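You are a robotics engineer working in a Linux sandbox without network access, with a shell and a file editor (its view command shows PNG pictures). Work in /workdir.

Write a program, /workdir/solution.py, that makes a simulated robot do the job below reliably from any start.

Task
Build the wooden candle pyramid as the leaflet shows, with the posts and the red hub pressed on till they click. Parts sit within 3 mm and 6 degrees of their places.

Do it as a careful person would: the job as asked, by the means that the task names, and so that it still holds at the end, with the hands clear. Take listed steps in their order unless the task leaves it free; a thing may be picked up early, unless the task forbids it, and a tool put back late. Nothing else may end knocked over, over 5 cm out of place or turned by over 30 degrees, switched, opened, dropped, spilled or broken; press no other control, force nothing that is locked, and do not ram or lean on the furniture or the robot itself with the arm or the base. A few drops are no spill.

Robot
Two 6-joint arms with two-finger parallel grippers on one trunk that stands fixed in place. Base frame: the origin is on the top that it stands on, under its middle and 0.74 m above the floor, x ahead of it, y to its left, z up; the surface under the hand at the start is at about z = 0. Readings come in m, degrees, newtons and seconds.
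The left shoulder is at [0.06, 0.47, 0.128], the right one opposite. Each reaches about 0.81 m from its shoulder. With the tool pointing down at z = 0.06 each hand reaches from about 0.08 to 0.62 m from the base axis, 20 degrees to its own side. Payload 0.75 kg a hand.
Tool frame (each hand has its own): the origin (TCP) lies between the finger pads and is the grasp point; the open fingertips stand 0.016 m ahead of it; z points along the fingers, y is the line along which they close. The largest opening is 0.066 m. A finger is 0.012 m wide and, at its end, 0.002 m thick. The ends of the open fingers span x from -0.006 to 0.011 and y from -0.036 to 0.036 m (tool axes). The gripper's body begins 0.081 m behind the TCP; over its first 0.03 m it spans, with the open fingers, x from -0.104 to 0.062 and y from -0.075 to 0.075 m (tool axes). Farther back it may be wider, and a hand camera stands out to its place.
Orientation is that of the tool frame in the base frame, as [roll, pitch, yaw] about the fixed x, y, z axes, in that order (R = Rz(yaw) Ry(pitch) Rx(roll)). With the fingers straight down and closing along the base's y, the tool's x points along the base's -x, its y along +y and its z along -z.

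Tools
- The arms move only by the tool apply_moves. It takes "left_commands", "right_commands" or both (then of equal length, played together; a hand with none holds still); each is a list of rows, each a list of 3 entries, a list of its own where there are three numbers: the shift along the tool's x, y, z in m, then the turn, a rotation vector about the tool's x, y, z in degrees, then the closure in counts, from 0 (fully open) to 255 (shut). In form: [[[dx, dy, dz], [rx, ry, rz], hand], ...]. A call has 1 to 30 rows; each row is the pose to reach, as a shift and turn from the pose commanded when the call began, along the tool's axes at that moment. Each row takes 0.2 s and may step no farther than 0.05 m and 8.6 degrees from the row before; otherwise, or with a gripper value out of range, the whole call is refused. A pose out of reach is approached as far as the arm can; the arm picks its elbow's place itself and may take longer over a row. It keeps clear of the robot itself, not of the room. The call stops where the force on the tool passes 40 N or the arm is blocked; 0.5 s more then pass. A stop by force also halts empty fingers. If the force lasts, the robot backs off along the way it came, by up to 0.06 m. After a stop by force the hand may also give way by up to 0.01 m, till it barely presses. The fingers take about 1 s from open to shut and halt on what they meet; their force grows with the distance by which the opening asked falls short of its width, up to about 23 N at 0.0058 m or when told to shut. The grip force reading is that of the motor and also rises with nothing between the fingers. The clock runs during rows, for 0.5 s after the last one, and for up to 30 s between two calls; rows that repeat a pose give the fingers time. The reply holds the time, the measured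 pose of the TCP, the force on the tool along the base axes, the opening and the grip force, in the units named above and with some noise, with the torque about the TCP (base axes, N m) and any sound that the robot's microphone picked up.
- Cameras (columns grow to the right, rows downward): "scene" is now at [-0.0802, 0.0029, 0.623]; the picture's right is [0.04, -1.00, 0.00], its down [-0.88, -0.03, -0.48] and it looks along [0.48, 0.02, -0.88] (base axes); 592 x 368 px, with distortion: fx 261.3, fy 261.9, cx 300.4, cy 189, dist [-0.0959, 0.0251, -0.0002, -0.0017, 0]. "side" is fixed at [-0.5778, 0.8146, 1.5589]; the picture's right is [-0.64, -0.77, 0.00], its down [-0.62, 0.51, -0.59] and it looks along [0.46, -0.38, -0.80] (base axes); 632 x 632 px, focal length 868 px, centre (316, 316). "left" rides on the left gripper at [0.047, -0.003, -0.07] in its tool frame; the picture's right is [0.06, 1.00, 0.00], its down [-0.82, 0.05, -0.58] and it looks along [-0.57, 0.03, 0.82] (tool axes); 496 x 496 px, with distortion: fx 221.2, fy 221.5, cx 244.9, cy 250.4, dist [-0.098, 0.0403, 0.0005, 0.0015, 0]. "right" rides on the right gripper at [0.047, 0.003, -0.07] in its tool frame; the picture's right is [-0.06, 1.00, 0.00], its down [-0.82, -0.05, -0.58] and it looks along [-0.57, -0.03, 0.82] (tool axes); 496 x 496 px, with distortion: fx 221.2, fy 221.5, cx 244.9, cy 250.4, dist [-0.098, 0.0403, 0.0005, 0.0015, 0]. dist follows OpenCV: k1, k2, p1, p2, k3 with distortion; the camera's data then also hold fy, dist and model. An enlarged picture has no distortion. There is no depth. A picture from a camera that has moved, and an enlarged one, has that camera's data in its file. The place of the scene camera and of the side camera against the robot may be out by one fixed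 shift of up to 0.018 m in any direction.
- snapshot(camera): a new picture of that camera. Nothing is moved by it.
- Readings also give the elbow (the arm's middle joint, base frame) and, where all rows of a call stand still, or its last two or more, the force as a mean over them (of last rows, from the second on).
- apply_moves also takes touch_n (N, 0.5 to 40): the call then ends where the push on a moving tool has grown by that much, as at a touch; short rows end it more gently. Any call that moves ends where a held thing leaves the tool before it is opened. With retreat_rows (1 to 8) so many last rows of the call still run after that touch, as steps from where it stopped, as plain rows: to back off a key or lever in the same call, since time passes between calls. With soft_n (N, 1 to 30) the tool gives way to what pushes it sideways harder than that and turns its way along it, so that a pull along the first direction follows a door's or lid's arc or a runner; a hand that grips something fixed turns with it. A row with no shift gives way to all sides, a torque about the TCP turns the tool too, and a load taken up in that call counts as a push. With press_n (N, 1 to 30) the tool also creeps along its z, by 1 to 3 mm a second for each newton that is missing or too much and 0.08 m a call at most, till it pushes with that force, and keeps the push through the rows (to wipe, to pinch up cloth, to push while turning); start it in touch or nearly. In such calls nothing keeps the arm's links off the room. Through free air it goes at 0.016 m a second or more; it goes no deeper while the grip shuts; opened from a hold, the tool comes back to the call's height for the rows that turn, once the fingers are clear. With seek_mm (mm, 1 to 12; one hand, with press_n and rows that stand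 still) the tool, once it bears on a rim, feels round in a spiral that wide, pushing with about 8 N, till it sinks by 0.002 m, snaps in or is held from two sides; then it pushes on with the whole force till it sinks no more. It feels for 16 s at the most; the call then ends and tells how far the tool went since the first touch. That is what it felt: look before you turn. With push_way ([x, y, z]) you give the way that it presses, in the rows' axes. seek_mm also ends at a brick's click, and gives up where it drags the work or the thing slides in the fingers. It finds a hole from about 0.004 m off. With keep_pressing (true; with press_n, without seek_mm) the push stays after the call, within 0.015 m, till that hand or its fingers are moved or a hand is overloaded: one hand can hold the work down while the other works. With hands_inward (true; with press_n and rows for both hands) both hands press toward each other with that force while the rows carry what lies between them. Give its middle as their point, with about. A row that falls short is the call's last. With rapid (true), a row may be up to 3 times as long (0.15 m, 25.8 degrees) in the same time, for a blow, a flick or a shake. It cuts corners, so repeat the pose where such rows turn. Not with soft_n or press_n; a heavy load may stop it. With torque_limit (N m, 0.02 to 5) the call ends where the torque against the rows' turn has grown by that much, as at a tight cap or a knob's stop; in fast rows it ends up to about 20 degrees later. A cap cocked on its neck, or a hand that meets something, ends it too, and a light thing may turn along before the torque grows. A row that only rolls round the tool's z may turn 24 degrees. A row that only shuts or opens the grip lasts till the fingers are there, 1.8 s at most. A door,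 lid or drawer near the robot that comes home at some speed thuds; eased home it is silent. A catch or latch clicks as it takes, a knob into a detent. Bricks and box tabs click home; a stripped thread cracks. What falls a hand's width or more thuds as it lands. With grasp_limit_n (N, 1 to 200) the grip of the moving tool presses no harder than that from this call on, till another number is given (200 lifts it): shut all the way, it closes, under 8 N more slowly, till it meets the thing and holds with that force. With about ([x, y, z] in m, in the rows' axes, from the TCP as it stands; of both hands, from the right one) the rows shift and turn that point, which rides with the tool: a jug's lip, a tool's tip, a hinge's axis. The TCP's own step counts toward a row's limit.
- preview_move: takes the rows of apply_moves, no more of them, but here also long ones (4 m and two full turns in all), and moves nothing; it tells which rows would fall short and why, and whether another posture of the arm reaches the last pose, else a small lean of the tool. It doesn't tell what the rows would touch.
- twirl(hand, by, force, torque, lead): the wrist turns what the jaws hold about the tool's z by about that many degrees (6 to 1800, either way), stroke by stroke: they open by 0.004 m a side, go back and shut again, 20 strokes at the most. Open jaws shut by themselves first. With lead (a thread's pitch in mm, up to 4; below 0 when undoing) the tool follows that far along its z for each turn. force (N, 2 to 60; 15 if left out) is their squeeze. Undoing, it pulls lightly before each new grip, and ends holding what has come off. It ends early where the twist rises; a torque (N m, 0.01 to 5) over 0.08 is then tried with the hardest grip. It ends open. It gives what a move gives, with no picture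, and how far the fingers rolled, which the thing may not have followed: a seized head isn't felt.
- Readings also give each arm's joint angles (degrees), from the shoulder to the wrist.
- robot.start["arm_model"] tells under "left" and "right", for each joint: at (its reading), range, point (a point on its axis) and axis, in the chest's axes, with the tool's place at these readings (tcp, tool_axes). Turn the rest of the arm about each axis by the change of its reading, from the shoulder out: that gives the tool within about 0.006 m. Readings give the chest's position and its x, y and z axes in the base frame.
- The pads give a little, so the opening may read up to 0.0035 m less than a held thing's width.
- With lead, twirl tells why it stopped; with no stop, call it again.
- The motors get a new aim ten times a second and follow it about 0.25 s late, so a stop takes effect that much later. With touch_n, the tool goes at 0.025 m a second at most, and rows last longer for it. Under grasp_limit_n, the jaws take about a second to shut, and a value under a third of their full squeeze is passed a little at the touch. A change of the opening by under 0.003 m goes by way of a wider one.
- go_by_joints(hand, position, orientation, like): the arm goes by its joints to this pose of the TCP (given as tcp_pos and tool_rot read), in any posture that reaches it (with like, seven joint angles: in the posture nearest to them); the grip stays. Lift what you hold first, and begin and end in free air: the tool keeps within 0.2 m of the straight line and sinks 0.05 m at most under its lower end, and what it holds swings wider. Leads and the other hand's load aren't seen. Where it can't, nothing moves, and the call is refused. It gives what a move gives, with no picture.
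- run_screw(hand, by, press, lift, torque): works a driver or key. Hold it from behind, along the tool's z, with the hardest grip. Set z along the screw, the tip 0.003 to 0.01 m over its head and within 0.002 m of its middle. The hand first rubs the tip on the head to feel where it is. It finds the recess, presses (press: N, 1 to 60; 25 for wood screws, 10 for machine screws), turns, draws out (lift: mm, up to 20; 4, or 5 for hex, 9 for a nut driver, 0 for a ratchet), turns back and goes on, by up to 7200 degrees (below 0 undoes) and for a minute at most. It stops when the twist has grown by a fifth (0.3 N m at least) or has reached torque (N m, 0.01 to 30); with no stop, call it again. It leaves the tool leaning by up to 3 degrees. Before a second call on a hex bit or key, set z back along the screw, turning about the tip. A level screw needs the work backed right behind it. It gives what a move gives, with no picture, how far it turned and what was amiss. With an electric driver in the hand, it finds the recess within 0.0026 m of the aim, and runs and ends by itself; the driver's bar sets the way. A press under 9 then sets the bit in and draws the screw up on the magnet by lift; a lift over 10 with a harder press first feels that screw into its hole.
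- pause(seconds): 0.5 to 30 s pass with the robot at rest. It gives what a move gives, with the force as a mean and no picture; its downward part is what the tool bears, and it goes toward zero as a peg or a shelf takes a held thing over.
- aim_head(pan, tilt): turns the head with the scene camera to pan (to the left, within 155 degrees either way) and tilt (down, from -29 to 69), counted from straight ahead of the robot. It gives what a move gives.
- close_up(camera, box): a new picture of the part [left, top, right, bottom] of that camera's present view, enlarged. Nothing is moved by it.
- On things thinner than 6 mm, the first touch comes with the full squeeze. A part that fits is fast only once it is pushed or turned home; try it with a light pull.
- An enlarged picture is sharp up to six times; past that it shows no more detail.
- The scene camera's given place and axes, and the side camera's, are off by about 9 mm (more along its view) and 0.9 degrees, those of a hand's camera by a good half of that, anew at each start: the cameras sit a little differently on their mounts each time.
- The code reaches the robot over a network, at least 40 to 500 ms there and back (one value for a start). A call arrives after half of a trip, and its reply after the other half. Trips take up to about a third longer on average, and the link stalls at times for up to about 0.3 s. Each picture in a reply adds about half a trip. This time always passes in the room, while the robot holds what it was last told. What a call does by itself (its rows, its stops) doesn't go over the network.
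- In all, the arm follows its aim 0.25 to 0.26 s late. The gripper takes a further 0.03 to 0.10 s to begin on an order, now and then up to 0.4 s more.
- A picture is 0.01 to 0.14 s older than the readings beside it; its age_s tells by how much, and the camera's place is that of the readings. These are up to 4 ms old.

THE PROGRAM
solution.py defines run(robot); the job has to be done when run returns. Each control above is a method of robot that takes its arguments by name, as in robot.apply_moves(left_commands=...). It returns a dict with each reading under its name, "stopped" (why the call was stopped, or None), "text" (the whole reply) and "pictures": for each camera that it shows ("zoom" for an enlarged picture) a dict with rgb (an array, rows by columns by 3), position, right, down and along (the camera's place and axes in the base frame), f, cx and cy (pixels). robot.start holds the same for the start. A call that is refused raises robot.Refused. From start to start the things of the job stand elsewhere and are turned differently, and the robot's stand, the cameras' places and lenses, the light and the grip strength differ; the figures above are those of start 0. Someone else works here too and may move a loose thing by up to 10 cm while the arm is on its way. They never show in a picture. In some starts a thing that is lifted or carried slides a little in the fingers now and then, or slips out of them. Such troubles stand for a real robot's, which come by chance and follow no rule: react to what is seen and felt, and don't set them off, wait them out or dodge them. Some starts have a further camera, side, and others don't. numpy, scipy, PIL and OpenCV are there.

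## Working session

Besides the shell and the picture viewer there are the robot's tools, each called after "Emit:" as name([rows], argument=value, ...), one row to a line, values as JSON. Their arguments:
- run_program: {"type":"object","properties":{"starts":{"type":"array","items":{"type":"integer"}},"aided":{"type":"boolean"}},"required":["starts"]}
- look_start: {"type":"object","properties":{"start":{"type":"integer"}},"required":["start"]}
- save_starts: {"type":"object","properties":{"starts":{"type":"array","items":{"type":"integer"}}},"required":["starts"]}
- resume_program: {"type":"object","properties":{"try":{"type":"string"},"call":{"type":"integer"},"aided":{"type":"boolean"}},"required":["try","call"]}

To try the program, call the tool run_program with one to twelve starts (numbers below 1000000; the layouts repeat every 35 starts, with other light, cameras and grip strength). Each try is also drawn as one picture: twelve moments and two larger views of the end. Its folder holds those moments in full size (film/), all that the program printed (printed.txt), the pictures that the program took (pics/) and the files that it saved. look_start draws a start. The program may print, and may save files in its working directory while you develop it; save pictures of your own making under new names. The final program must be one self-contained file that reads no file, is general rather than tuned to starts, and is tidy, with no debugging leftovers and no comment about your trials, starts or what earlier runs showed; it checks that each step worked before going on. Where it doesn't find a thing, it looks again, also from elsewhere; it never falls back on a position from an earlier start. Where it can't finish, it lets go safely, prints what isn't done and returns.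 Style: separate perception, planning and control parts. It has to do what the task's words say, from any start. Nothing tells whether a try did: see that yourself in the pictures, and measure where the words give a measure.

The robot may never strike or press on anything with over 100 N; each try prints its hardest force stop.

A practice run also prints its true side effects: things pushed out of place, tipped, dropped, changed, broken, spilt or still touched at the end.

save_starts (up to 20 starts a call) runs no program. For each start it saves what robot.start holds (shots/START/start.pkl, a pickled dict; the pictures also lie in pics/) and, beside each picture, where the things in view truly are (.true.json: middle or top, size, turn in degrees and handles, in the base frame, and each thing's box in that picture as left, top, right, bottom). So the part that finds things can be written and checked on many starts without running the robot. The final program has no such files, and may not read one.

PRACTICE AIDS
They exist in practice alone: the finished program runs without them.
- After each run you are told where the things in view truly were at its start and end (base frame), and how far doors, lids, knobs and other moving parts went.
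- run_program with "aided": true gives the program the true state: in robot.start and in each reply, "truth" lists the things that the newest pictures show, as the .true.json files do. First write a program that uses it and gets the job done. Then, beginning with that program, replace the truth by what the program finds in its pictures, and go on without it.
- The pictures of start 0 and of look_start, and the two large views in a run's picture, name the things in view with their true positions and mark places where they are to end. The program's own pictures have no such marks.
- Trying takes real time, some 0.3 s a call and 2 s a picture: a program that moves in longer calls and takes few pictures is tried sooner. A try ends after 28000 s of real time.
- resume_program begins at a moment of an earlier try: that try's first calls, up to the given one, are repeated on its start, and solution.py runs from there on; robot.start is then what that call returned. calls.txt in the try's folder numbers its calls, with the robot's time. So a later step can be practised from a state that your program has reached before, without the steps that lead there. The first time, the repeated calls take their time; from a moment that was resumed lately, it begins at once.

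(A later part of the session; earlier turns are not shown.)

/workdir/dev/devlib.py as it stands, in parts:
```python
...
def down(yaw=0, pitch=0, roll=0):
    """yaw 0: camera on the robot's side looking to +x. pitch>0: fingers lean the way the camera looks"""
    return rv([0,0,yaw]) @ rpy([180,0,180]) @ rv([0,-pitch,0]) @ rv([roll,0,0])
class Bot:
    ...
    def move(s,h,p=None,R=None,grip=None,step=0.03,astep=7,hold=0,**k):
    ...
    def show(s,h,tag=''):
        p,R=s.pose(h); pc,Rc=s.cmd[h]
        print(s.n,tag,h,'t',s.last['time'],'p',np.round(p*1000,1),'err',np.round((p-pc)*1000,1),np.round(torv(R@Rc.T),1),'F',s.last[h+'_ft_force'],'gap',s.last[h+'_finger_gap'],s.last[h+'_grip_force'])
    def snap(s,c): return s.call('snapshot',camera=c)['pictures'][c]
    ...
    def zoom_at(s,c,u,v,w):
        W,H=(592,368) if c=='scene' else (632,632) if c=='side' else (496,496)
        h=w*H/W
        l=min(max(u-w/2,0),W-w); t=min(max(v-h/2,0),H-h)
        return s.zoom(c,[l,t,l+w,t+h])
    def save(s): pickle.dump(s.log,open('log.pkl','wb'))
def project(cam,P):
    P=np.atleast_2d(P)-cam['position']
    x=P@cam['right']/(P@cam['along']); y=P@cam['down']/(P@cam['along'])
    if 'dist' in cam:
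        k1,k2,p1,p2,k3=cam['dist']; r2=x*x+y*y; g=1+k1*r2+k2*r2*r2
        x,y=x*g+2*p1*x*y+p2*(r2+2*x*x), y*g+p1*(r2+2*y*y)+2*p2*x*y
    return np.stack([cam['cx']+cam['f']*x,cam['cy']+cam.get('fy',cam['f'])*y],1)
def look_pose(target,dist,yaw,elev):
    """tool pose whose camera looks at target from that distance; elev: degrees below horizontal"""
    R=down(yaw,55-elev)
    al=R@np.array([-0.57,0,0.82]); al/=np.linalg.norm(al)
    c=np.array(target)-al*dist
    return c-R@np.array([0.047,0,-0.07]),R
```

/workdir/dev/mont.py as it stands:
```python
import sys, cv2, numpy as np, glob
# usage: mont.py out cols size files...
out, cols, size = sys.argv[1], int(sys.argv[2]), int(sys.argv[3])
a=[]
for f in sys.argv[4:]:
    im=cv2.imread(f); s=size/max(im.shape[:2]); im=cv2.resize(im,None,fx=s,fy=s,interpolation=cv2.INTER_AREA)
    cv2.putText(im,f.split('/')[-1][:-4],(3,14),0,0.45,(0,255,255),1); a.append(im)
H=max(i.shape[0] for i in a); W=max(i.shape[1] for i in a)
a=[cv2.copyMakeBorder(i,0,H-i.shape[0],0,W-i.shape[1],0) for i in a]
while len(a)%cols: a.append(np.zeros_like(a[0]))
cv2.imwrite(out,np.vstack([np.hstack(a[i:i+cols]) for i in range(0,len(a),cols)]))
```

View /workdir/pics/a.png

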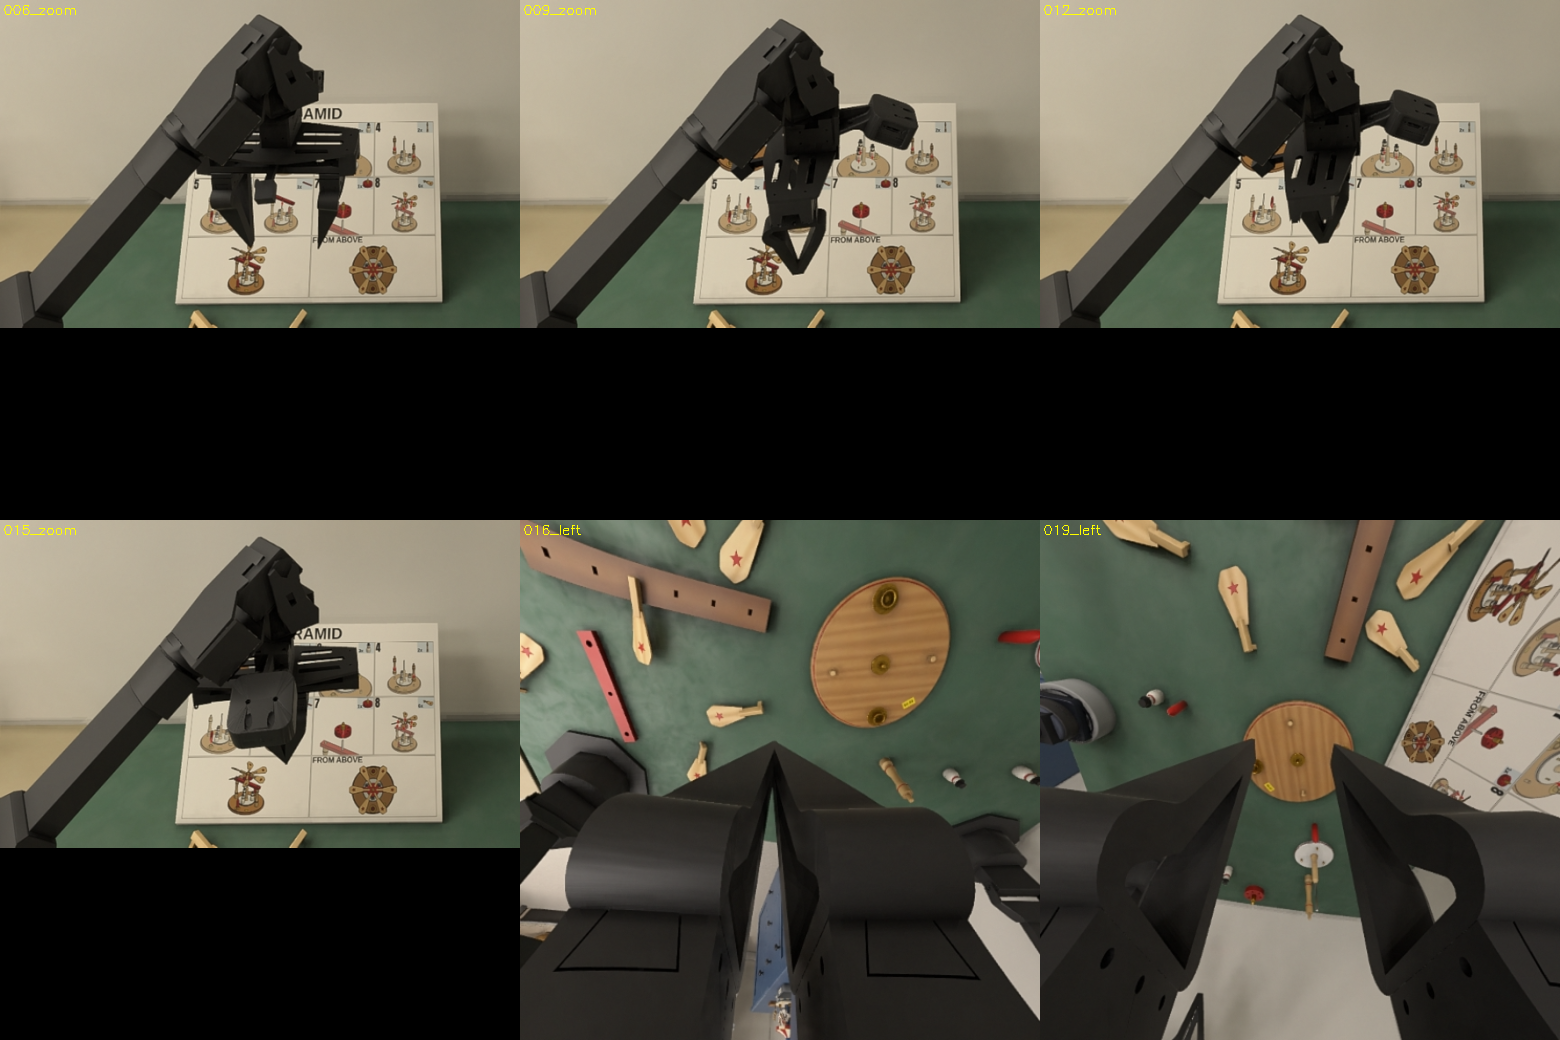

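```bash
cd /workdir; cat > solution.py <<'EOF'
import sys; sys.path.insert(0,'/workdir/dev')
from devlib import *
def run(robot):
    b=Bot(robot)
    def view(h,t,d,yaw,el,zs):
        p,R=look_pose(t,d,yaw,el)
        q=b.cmd[h][0].copy(); q[2]=max(q[2],0.22); b.move(h,q)
        b.move(h,[p[0],p[1],max(p[2],0.22)],R); b.move(h,p,R,hold=2); b.show(h)
        c=b.snap(h)
        for name,P,size in zs:
            u,v=project(c,P)[0]; dist=np.linalg.norm(np.array(P)-c['position'])
            b.zoom_at(h,u,v,max(83,size/dist*221)); print('  ',b.n,name)
    b.move('left',[0.3,0.35,0.22],down())
    view('right',[0.498,-0.279,0.07],0.27,0,28,[('tt',[0.498,-0.279,0.076],0.2),('tt low',[0.498,-0.279,0.01],0.13),('tt top',[0.498,-0.279,0.12],0.1),('candle',[0.472,-0.178,0.028],0.1)])
    view('right',[0.508,-0.381,0.06],0.22,-5,25,[('post',[0.508,-0.381,0.061],0.16),('post top',[0.508,-0.381,0.1],0.08),('post low',[0.508,-0.381,0.02],0.08)])
    view('right',[0.375,-0.52,0.01],0.2,-20,35,[('hub',[0.375,-0.52,0.01],0.11)])
    view('right',[0.375,-0.52,0.01],0.17,0,85,[('hub top',[0.375,-0.52,0.01],0.1)])
    view('right',[0.282,-0.396,0.025],0.17,-60,30,[('snowman',[0.282,-0.396,0.025],0.08)])
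    view('right',[0.472,-0.178,0.028],0.17,40,25,[('candle',[0.472,-0.178,0.028],0.08)])
    view('right',[0.394,-0.011,0.02],0.24,65,30,[('base',[0.394,-0.011,0.02],0.25),('base c',[0.394,-0.011,0.02],0.09),('cup',[0.32,-0.04,0.02],0.09),('peg',[0.42,-0.08,0.02],0.07)])
    view('right',[0.394,-0.011,0.02],0.3,60,85,[('base top',[0.394,-0.011,0.02],0.25)])
    view('right',[0.498,-0.279,0.0],0.3,20,80,[('tt top',[0.498,-0.279,0.0],0.14)])
    b.move('right',[0.3,-0.35,0.25],down())
    view('left',[0.369,0.343,0.02],0.2,-80,25,[('rack vane side',[0.369,0.343,0.02],0.14)])
    view('left',[0.369,0.343,0.02],0.2,0,25,[('rack vane end',[0.369,0.343,0.02],0.1),('rack',[0.41,0.26,0.02],0.1)])
    view('left',[0.369,0.343,0.02],0.2,0,88,[('rack vane top',[0.369,0.343,0.02],0.14),('rack',[0.41,0.28,0.02],0.1)])
    view('left',[0.266,0.196,0.006],0.18,-66,88,[('vane top',[0.266,0.196,0.006],0.13)])
    view('left',[0.266,0.196,0.006],0.18,20,30,[('vane side',[0.266,0.196,0.006],0.13)])
    view('left',[0.266,0.196,0.006],0.18,-156,30,[('vane side',[0.266,0.196,0.006],0.13)])
    view('left',[0.255,0.41,0.006],0.22,-75,88,[('bar',[0.255,0.41,0.006],0.2),('bar c',[0.255,0.41,0.006],0.08)])
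    b.save()
EOF
```

```text
(no output)
```

Emit:
run_program(starts=[0], aided=true)

```text
start 0: the program ran to its end; ended at 133 s after 93 calls; force stops 0; side effects: none; picture: runs/006_start0/film.png
truly, at the start (base frame, m): pyramid base middle [0.394, -0.011, 0.016], turned -68.0 degrees; turntable middle [0.498, -0.279, 0.076], turned -177.0 degrees; wooden snowman middle [0.282, -0.396, 0.025], turned 106.0 degrees; wooden snowman middle [0.134, 0.05, 0.025], turned 170.0 degrees; wooden snowman middle [0.241, -0.255, 0.025], turned -145.0 degrees; small red candle middle [0.472, -0.178, 0.028], turned -52.0 degrees; small red candle middle [0.179, 0.044, 0.028], turned -81.0 degrees; red crossbar middle [0.255, 0.41, 0.006], turned -165.0 degrees; wooden vane middle [0.266, 0.544, 0.006], turned -34.0 degrees; wooden vane middle [0.145, 0.254, 0.006], turned 170.0 degrees; wooden vane middle [0.369, 0.343, 0.02], turned -180.0 degrees; wooden vane middle [0.266, 0.196, 0.006], turned 114.0 degrees; wooden vane middle [0.503, 0.31, 0.006], turned -126.0 degrees; wooden vane middle [0.494, 0.209, 0.006], turned 152.0 degrees; turned post middle [0.231, -0.109, 0.061], turned -92.0 degrees; turned post middle [0.508, -0.381, 0.061], turned -85.0 degrees
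truly, at the end (base frame, m): pyramid base middle [0.394, -0.011, 0.016], turned -68.0 degrees; turntable middle [0.498, -0.279, 0.076], turned -177.0 degrees; wooden snowman middle [0.282, -0.396, 0.025], turned 106.0 degrees; wooden snowman middle [0.134, 0.05, 0.025], turned 170.0 degrees; wooden snowman middle [0.241, -0.255, 0.025], turned -145.0 degrees; small red candle middle [0.472, -0.178, 0.028], turned -52.0 degrees; small red candle middle [0.179, 0.044, 0.028], turned -81.0 degrees; red crossbar middle [0.255, 0.41, 0.006], turned -165.0 degrees; wooden vane middle [0.266, 0.544, 0.006], turned -34.0 degrees; wooden vane middle [0.145, 0.254, 0.006], turned 170.0 degrees; wooden vane middle [0.369, 0.343, 0.02], turned -180.0 degrees; wooden vane middle [0.266, 0.196, 0.006], turned 114.0 degrees; wooden vane middle [0.503, 0.31, 0.006], turned -126.0 degrees; wooden vane middle [0.494, 0.209, 0.006], turned 152.0 degrees; turned post middle [0.231, -0.109, 0.061], turned -92.0 degrees; turned post middle [0.508, -0.381, 0.061], turned -85.0 degrees
4  right t 6.9 p [ 334.3 -278.6  162.5] err [0.6 0.4 6. ] [ 0.7 -0.2 -0.1] F [0.4, 1.2, 3.4] gap 0.0662 0.1
   6 tt
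   7 tt low
   8 tt top
   9 candle
12  right t 14.4 p [ 386.7 -369.2  121. ] err [1.6 1.  4.5] [ 0.8 -0.3 -0.1] F [0.8, 0.3, 3.4] gap 0.0662 0.0
   14 post
   15 post top
   16 post low
19  right t 22.2 p [ 286.5 -483.2   77.5] err [1.1 4.2 1.9] [ 0.9 -0.5 -0.1] F [0.5, 0.8, 2.7] gap 0.0662 0.1
   21 hub
24  right t 29.6 p [ 368.4 -519.    96.4] err [1.9 1.  1.1] [ 1.  -0.6  0.1] F [2.6, -1.0, 3.9] gap 0.0662 0.0
   26 hub top
29  right t 38.1 p [ 246.1 -329.7   70.1] err [1.5 1.6 3.2] [ 0.8 -0.6 -0.2] F [0.5, 1.2, 2.9] gap 0.0662 0.0
   31 snowman
34  right t 47.4 p [ 414.4 -226.6   68.9] err [2.2 1.6 5.7] [ 0.9 -0.5 -0.3] F [1.4, 0.6, 3.3] gap 0.0662 0.0
   36 candle
39  right t 54.5 p [ 338.  -131.2  102.7] err [1.2 2.4 5.6] [ 0.7 -0.3  0.1] F [1.5, 0.4, 3.5] gap 0.0662 0.1
   41 base
   42 base c
   43 cup
   44 peg
47  right t 62.4 p [366.4 -69.1 230.3] err [-17.9 -41.3  -4.5] [ 21.3 -11.2   2. ] F [-4.7, -5.9, -4.4] gap 0.0662 0.2
   49 base top
52  right t 68.7 p [ 463.6 -311.9  136. ] err [  1.4 -19.9 -76.3] [ 20.9 -11.    1.8] F [1.1, 1.1, 3.6] gap 0.0662 0.1
   54 tt top
58  left t 78.6 p [352.2 446.6  70.2] err [ 1.5 -0.1  2.2] [-0.7 -0.5  0. ] F [1.5, 0.5, 3.7] gap 0.0659 0.1
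   60 rack vane side
63  left t 87.2 p [265.6 341.3  72.3] err [ 1.9 -1.7  4.3] [-0.6 -0.6  0.1] F [-0.2, -1.3, 3.4] gap 0.0659 0.0
   65 rack vane end
   66 rack
69  left t 95.3 p [364.8 341.7 140.1] err [ 0.8 -1.3  4.5] [-0.7 -0.7  0.1] F [2.3, -0.6, 3.6] gap 0.0659 0.1
   71 rack vane top
   72 rack
75  left t 103.0 p [266.1 197.8 105.9] err [ 1.9 -2.2  4.3] [-0.4 -0.8 -0.4] F [0.3, -1.9, 2.7] gap 0.0659 0.0
   77 vane top
80  left t 111.9 p [189.  164.5  56.9] err [ 1.4 -3.   3.9] [-0.4 -0.5  0. ] F [0.4, -1.7, 2.6] gap 0.0659 0.1
   82 vane side
85  left t 123.3 p [345.2 227.4  57.1] err [ 3.  -2.5  4.1] [-0.4 -0.7 -0. ] F [0.9, -0.9, 2.2] gap 0.0659 0.3
   87 vane side
90  left t 131.7 p [252.2 415.1 144.5] err [-1.3 -0.3  2.9] [-0.8 -0.6  0. ] F [1.3, -0.5, 2.8] gap 0.0659 0.0
   92 bar
   93 bar c
```

```bash
cd /workdir; ls runs/006_start0/pics/*zoom.png | xargs -n1 basename | tr '\n' ' '; Z=(runs/006_start0/pics/*zoom.png); python3 dev/mont.py pics/a.png 3 496 ${Z[0]} ${Z[1]} ${Z[4]} ${Z[7]} ${Z[8]} ${Z[9]}; python3 dev/mont.py pics/b.png 3 496 ${Z[10]} ${Z[11]} ${Z[12]} ${Z[13]} ${Z[14]} ${Z[15]}; python3 dev/mont.py pics/c.png 3 496 ${Z[17]} ${Z[18]} ${Z[20]} ${Z[22]} ${Z[23]} ${Z[24]}
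```

```text
007_zoom.png 008_zoom.png 009_zoom.png 010_zoom.png 016_zoom.png 017_zoom.png 018_zoom.png 025_zoom.png 031_zoom.png 037_zoom.png 044_zoom.png 050_zoom.png 051_zoom.png 052_zoom.png 053_zoom.png 059_zoom.png 065_zoom.png 073_zoom.png 079_zoom.png 080_zoom.png 086_zoom.png 088_zoom.png 094_zoom.png 100_zoom.png 106_zoom.png 112_zoom.png 113_zoom.png 
```

View /workdir/pics/a.png

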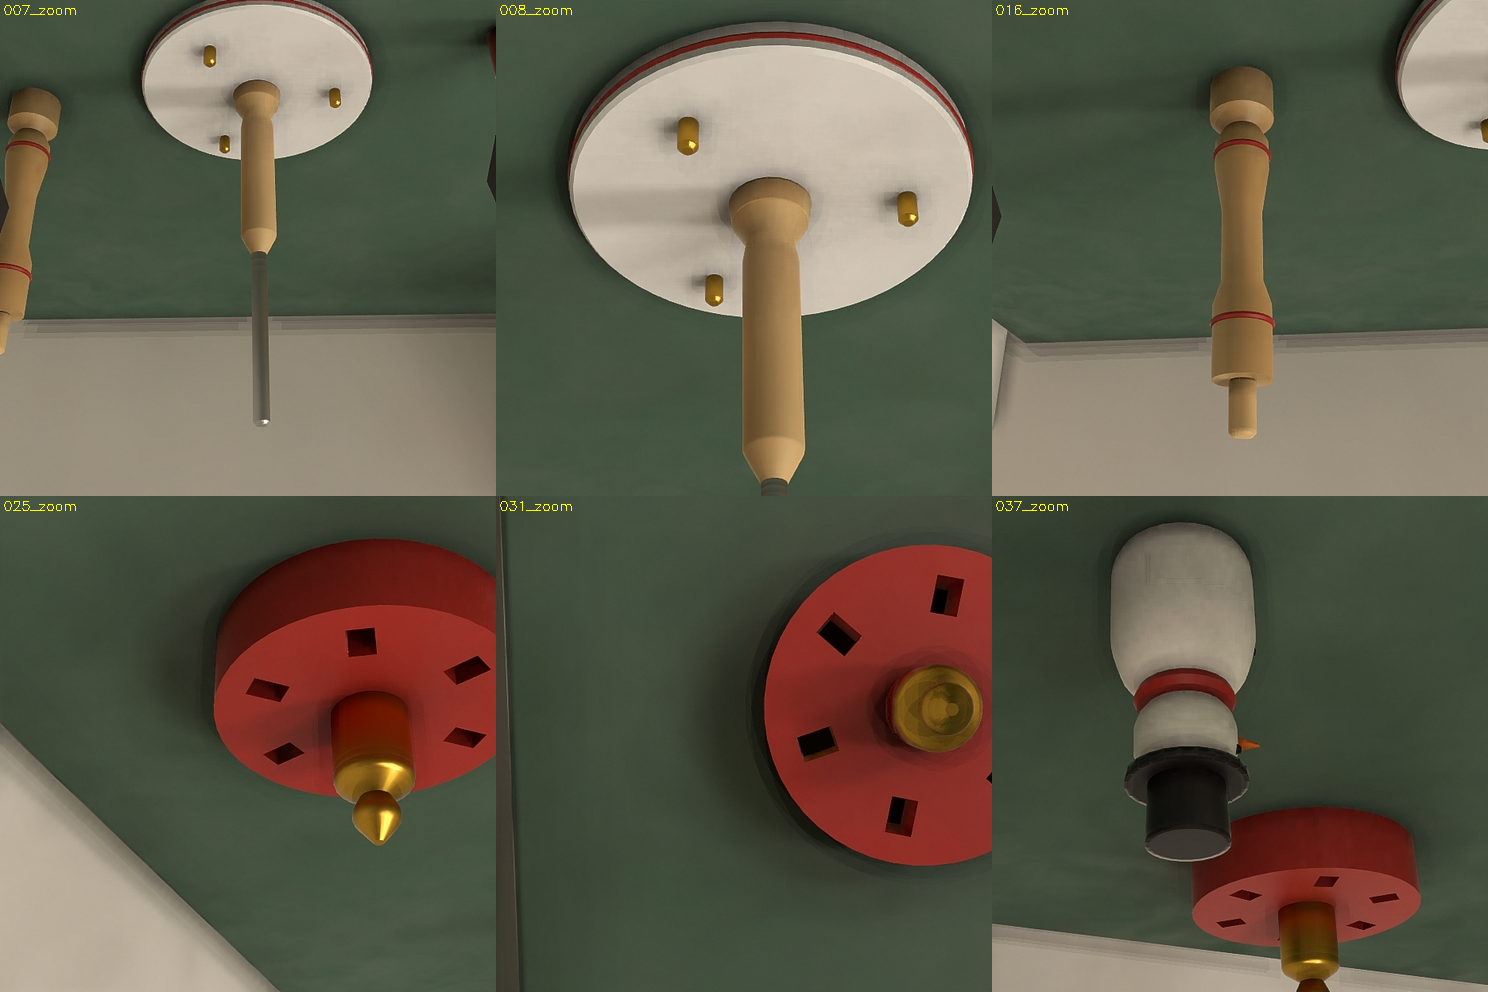

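View /workdir/pics/b.png

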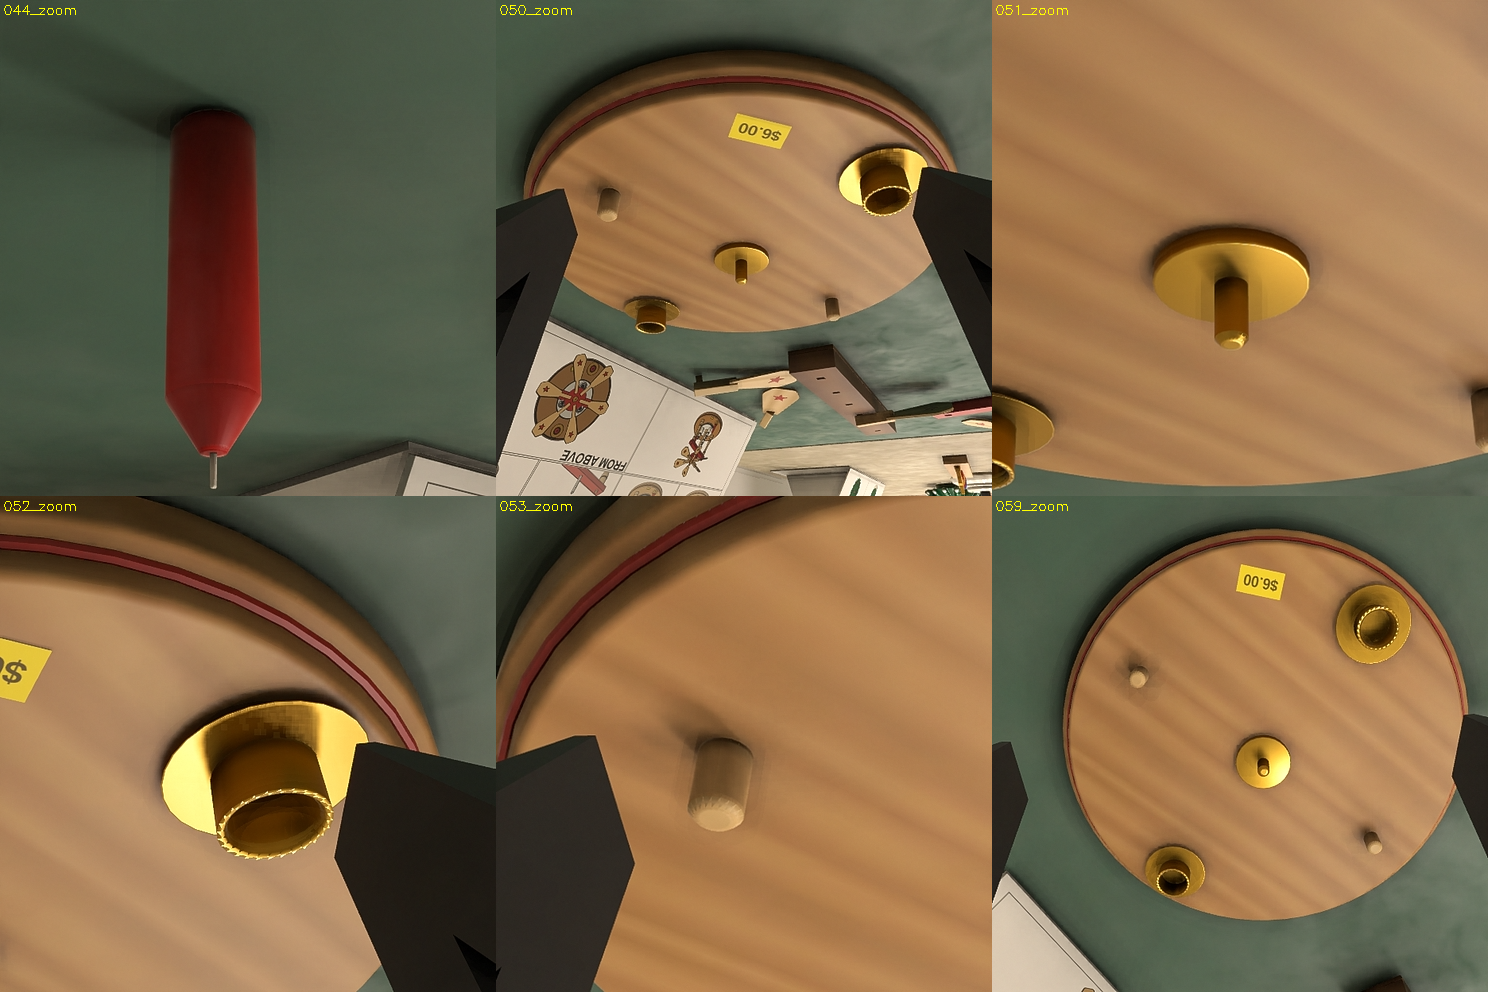

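View /workdir/pics/c.png

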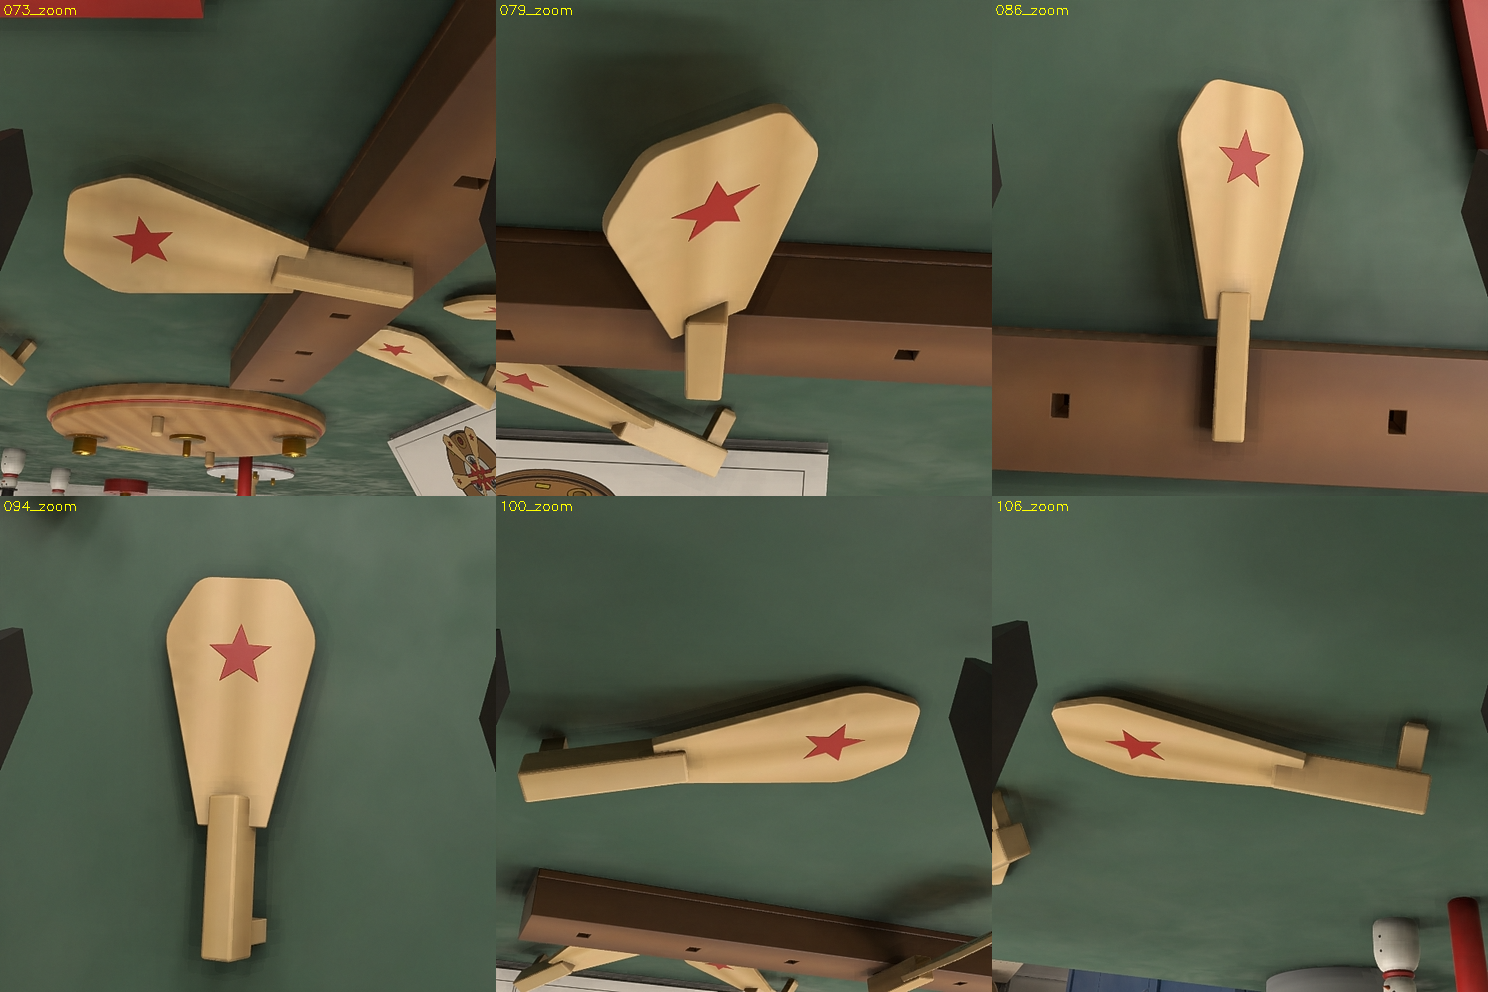

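```bash
cd /workdir; mkdir -p src
cat > src/a_geometry.py <<'EOF'
"""Builds the wooden candle pyramid. Lengths are in mm and angles in degrees throughout."""
import itertools

import cv2
import numpy as np
from scipy import ndimage
from scipy.spatial import ConvexHull
from scipy.spatial.transform import Rotation

# ======================================================================================
# Geometry
# ======================================================================================

X, Y, Z = np.eye(3)


def rot(vector):
    """Rotation matrix of a rotation vector."""
    return cv2.Rodrigues(np.radians(np.asarray(vector, float)))[0]


def rotvec(matrix):
    return Rotation.from_matrix(matrix[:3, :3]).as_rotvec(degrees=True)


def pose(turn=None, place=(0, 0, 0)):
    result = np.eye(4)
    if turn is not None:
        result[:3, :3] = turn
    result[:3, 3] = place
    return result


def shift(x=0.0, y=0.0, z=0.0):
    return pose(None, (x, y, z))


def spin(angle):
    return pose(rot(Z * angle))


def moved(frame, by):
    return pose(frame[:3, :3], frame[:3, 3] + by)


def inverse(frame):
    return pose(frame[:3, :3].T, -frame[:3, :3].T @ frame[:3, 3])


def carry(frame, points):
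    return np.asarray(points, float) @ frame[:3, :3].T + frame[:3, 3]


def nudge(frame, step):
    """The frame shifted (step[:3]) and turned (step[3:]) in its own axes."""
    return frame @ pose(rot(step[3:]), step[:3])


def difference(frame, other):
    """The step that nudges frame onto other."""
    between = inverse(frame) @ other
    return np.r_[between[:3, 3], rotvec(between)]


def norm(vector):
    return float(np.linalg.norm(vector))


def unit(vector):
    return vector / np.maximum(np.linalg.norm(vector, axis=-1, keepdims=True), 1e-12)


def wrap(angle, period=360.0):
    return (angle + period / 2) % period - period / 2


def bearing(vector):
    return float(np.degrees(np.arctan2(vector[1], vector[0])))


def heading(angle):
    return rot(Z * angle) @ X


def angle_between(first, second):
    return float(np.degrees(np.arccos(np.clip(unit(first) @ unit(second), -1, 1))))


def turn_between(first, second):
    """The shortest rotation that takes one direction to another."""
    return rot(unit(np.cross(first, second)) * angle_between(first, second))


def tilt_of(frame):
    return angle_between(frame[:3, 2], Z)


def yaw_of(frame):
    return bearing(turn_between(frame[:3, 2], Z) @ frame[:3, 0])


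def skew(vector):
    return np.array([[0, -vector[2], vector[1]], [vector[2], 0, -vector[0]], [-vector[1], vector[0], 0]])


def adjoint(frame):
    """Maps a step in this frame's axes to the same motion as a step of its parent."""
    result = np.zeros((6, 6))
    result[:3, :3] = result[3:, 3:] = frame[:3, :3]
    result[:3, 3:] = np.radians(skew(frame[:3, 3]) @ frame[:3, :3])
    return result
EOF
cat > src/b_solids.py <<'EOF'


# ======================================================================================
# Solids: what a thing looks like from a given place
# ======================================================================================

TABLE, WOOD, RED, WHITE, BLACK, BRASS, STEEL, HOLE, BROWN, GRIPPER = range(10)


class Solid:
    """A rigid shape of turned pieces and convex blocks, each surface with a material."""

    def __init__(self):
        self.bands = np.zeros((0, 7))
        self.blocks = []
        self.lines = np.zeros((0, 2, 3))

    def turned(self, profile, material, at=(0, 0)):
        """Adds a piece turned about a vertical axis; a profile point is (r, z[, new material])."""
        for first, second in zip(profile, profile[1:]):
            material = first[2] if len(first) > 2 else material
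            self.bands = np.vstack([self.bands, [*at, *first[:2], *second[:2], material]])
        return self

    def block(self, corners, material):
        corners = np.asarray(corners, float)
        hull = ConvexHull(corners)
        self.blocks.append((np.unique(hull.equations.round(5), axis=0), material, corners))
        for face, others in enumerate(hull.neighbors):
            for k, other in enumerate(others):
                if other > face and hull.equations[face, :3] @ hull.equations[other, :3] < 0.9995:
                    self.lines = np.vstack([self.lines, [corners[np.delete(hull.simplices[face], k)]]])
        return self

    def slab(self, outline, low, high, material, frame=np.eye(4)):
        return self.block(carry(frame, [(*point, z) for point in outline for z in (low, high)]), material)

    def box(self, xs, ys, zs, material, frame=np.eye(4)):
        return self.block(carry(frame, list(itertools.product(xs, ys, zs))), material)

    def cast(self, origin, rays):
        """Distance, material and normal of the first surface on each ray."""
        count = len(rays)
        far, material, normal = np.full(count, np.inf), np.full(count, TABLE), np.zeros((count, 3))
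        with np.errstate(all='ignore'):
            if len(self.bands):
                far, material, normal = self._cast_bands(origin, rays)
            for planes, stuff, _ in self.blocks:
                slope = rays @ planes[:, :3].T
                reach = -(planes[:, :3] @ origin + planes[:, 3]) / slope
                entering = np.where(slope < 0, reach, -np.inf)
                face, enter = entering.argmax(1), entering.max(1)
                hit = (enter < np.where(slope >= 0, reach, np.inf).min(1)) & (enter > 0) & (enter < far)
                far[hit], material[hit], normal[hit] = enter[hit], stuff, planes[face[hit], :3]
        return far, material, normal

    def _cast_bands(self, origin, rays):
        x, y, r0, z0, r1, z1, stuff = self.bands.T
        flat = np.abs(z1 - z0) < 1e-6
        ox, oy, oz = origin[0] - x, origin[1] - y, origin[2] - z0
        dx, dy, dz = rays[:, :1], rays[:, 1:2], rays[:, 2:]
        taper = np.where(flat, 0, (r1 - r0) / (z1 - z0))
        radius = r0 + taper * oz
        a = dx * dx + dy * dy - (taper * dz) ** 2
        b = ox * dx + oy * dy - radius * taper * dz
        root = np.sqrt(b * b - a * (ox * ox + oy * oy - radius ** 2))
        level = -oz / dz
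        off = np.hypot(ox + level * dx, oy + level * dy)
        best = np.where(flat & (level > 0) & ((off - r0) * (off - r1) <= 0), level, np.inf)
        for reach in ((-b - root) / a, (-b + root) / a):
            height = oz + reach * dz
            hit = ~flat & (reach > 0) & (height * (height - z1 + z0) <= 0) & (reach < best)
            best = np.where(hit, reach, best)
        band = best.argmin(1)
        far = best[np.arange(len(rays)), band]
        spot = origin + rays * np.where(np.isfinite(far), far, 0)[:, None]
        outward = unit(spot[:, :2] - self.bands[band, :2])
        normal = unit(np.c_[outward * (z1 - z0)[band, None], (r0 - r1)[band]])
        return far, np.where(np.isfinite(far), stuff[band], TABLE).astype(int), normal

    def contours(self, eye, spacing):
        """Points and directions of all lines that may show as edges from the eye."""
        points, tangents, lines, rings = [], [], list(self.lines), set()
        for x, y, r0, z0, r1, z1, _ in self.bands:
            rings.update([(x, y, r0, z0), (x, y, r1, z1)])
            away = np.hypot(eye[0] - x, eye[1] - y)
            if abs(z1 - z0) > 1e-6:
                cosine = (r0 + (r1 - r0) * (eye[2] - z0) / (z1 - z0)) / max(away, 1e-6)
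                for side in (-1, 1) if abs(cosine) < 1 else ():
                    angle = np.arctan2(eye[1] - y, eye[0] - x) + side * np.arccos(cosine)
                    c, s = np.cos(angle), np.sin(angle)
                    lines.append(np.array([[x + r0 * c, y + r0 * s, z0], [x + r1 * c, y + r1 * s, z1]]))
        for x, y, r, z in rings:
            if r > 0:
                angle = np.linspace(0, 2 * np.pi, max(8, int(2 * np.pi * r / spacing)), endpoint=False)
                c, s = np.cos(angle), np.sin(angle)
                points.append(np.c_[x + r * c, y + r * s, np.full_like(c, z)])
                tangents.append(np.c_[-s, c, 0 * c])
        for start, end in lines:
            count = int(norm(end - start) / spacing + 0.6)
            if count:
                points.append(start + np.outer((np.arange(count) + 0.5) / count, end - start))
                tangents.append(np.tile(unit(end - start), (count, 1)))
        return np.vstack(points), np.vstack(tangents)
EOF
cat > dev/colors0.py <<'EOF'
import pickle, numpy as np, cv2
ims=[]
for i in range(0,20,2):
    s=pickle.load(open(f'shots/{i}/start.pkl','rb'))
    for c in ('left','right'):
        im=s['pictures'][c]['rgb'][170:330,90:400,::-1].copy()
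        cv2.putText(im,f'{i}{c[0]}',(130,20),0,0.6,(0,255,255),1); ims.append(im)
cv2.imwrite('pics/a.png',np.vstack([np.hstack(ims[i:i+4]) for i in range(0,20,4)]))
EOF
python3 dev/colors0.py
```

```text
(no output)
```

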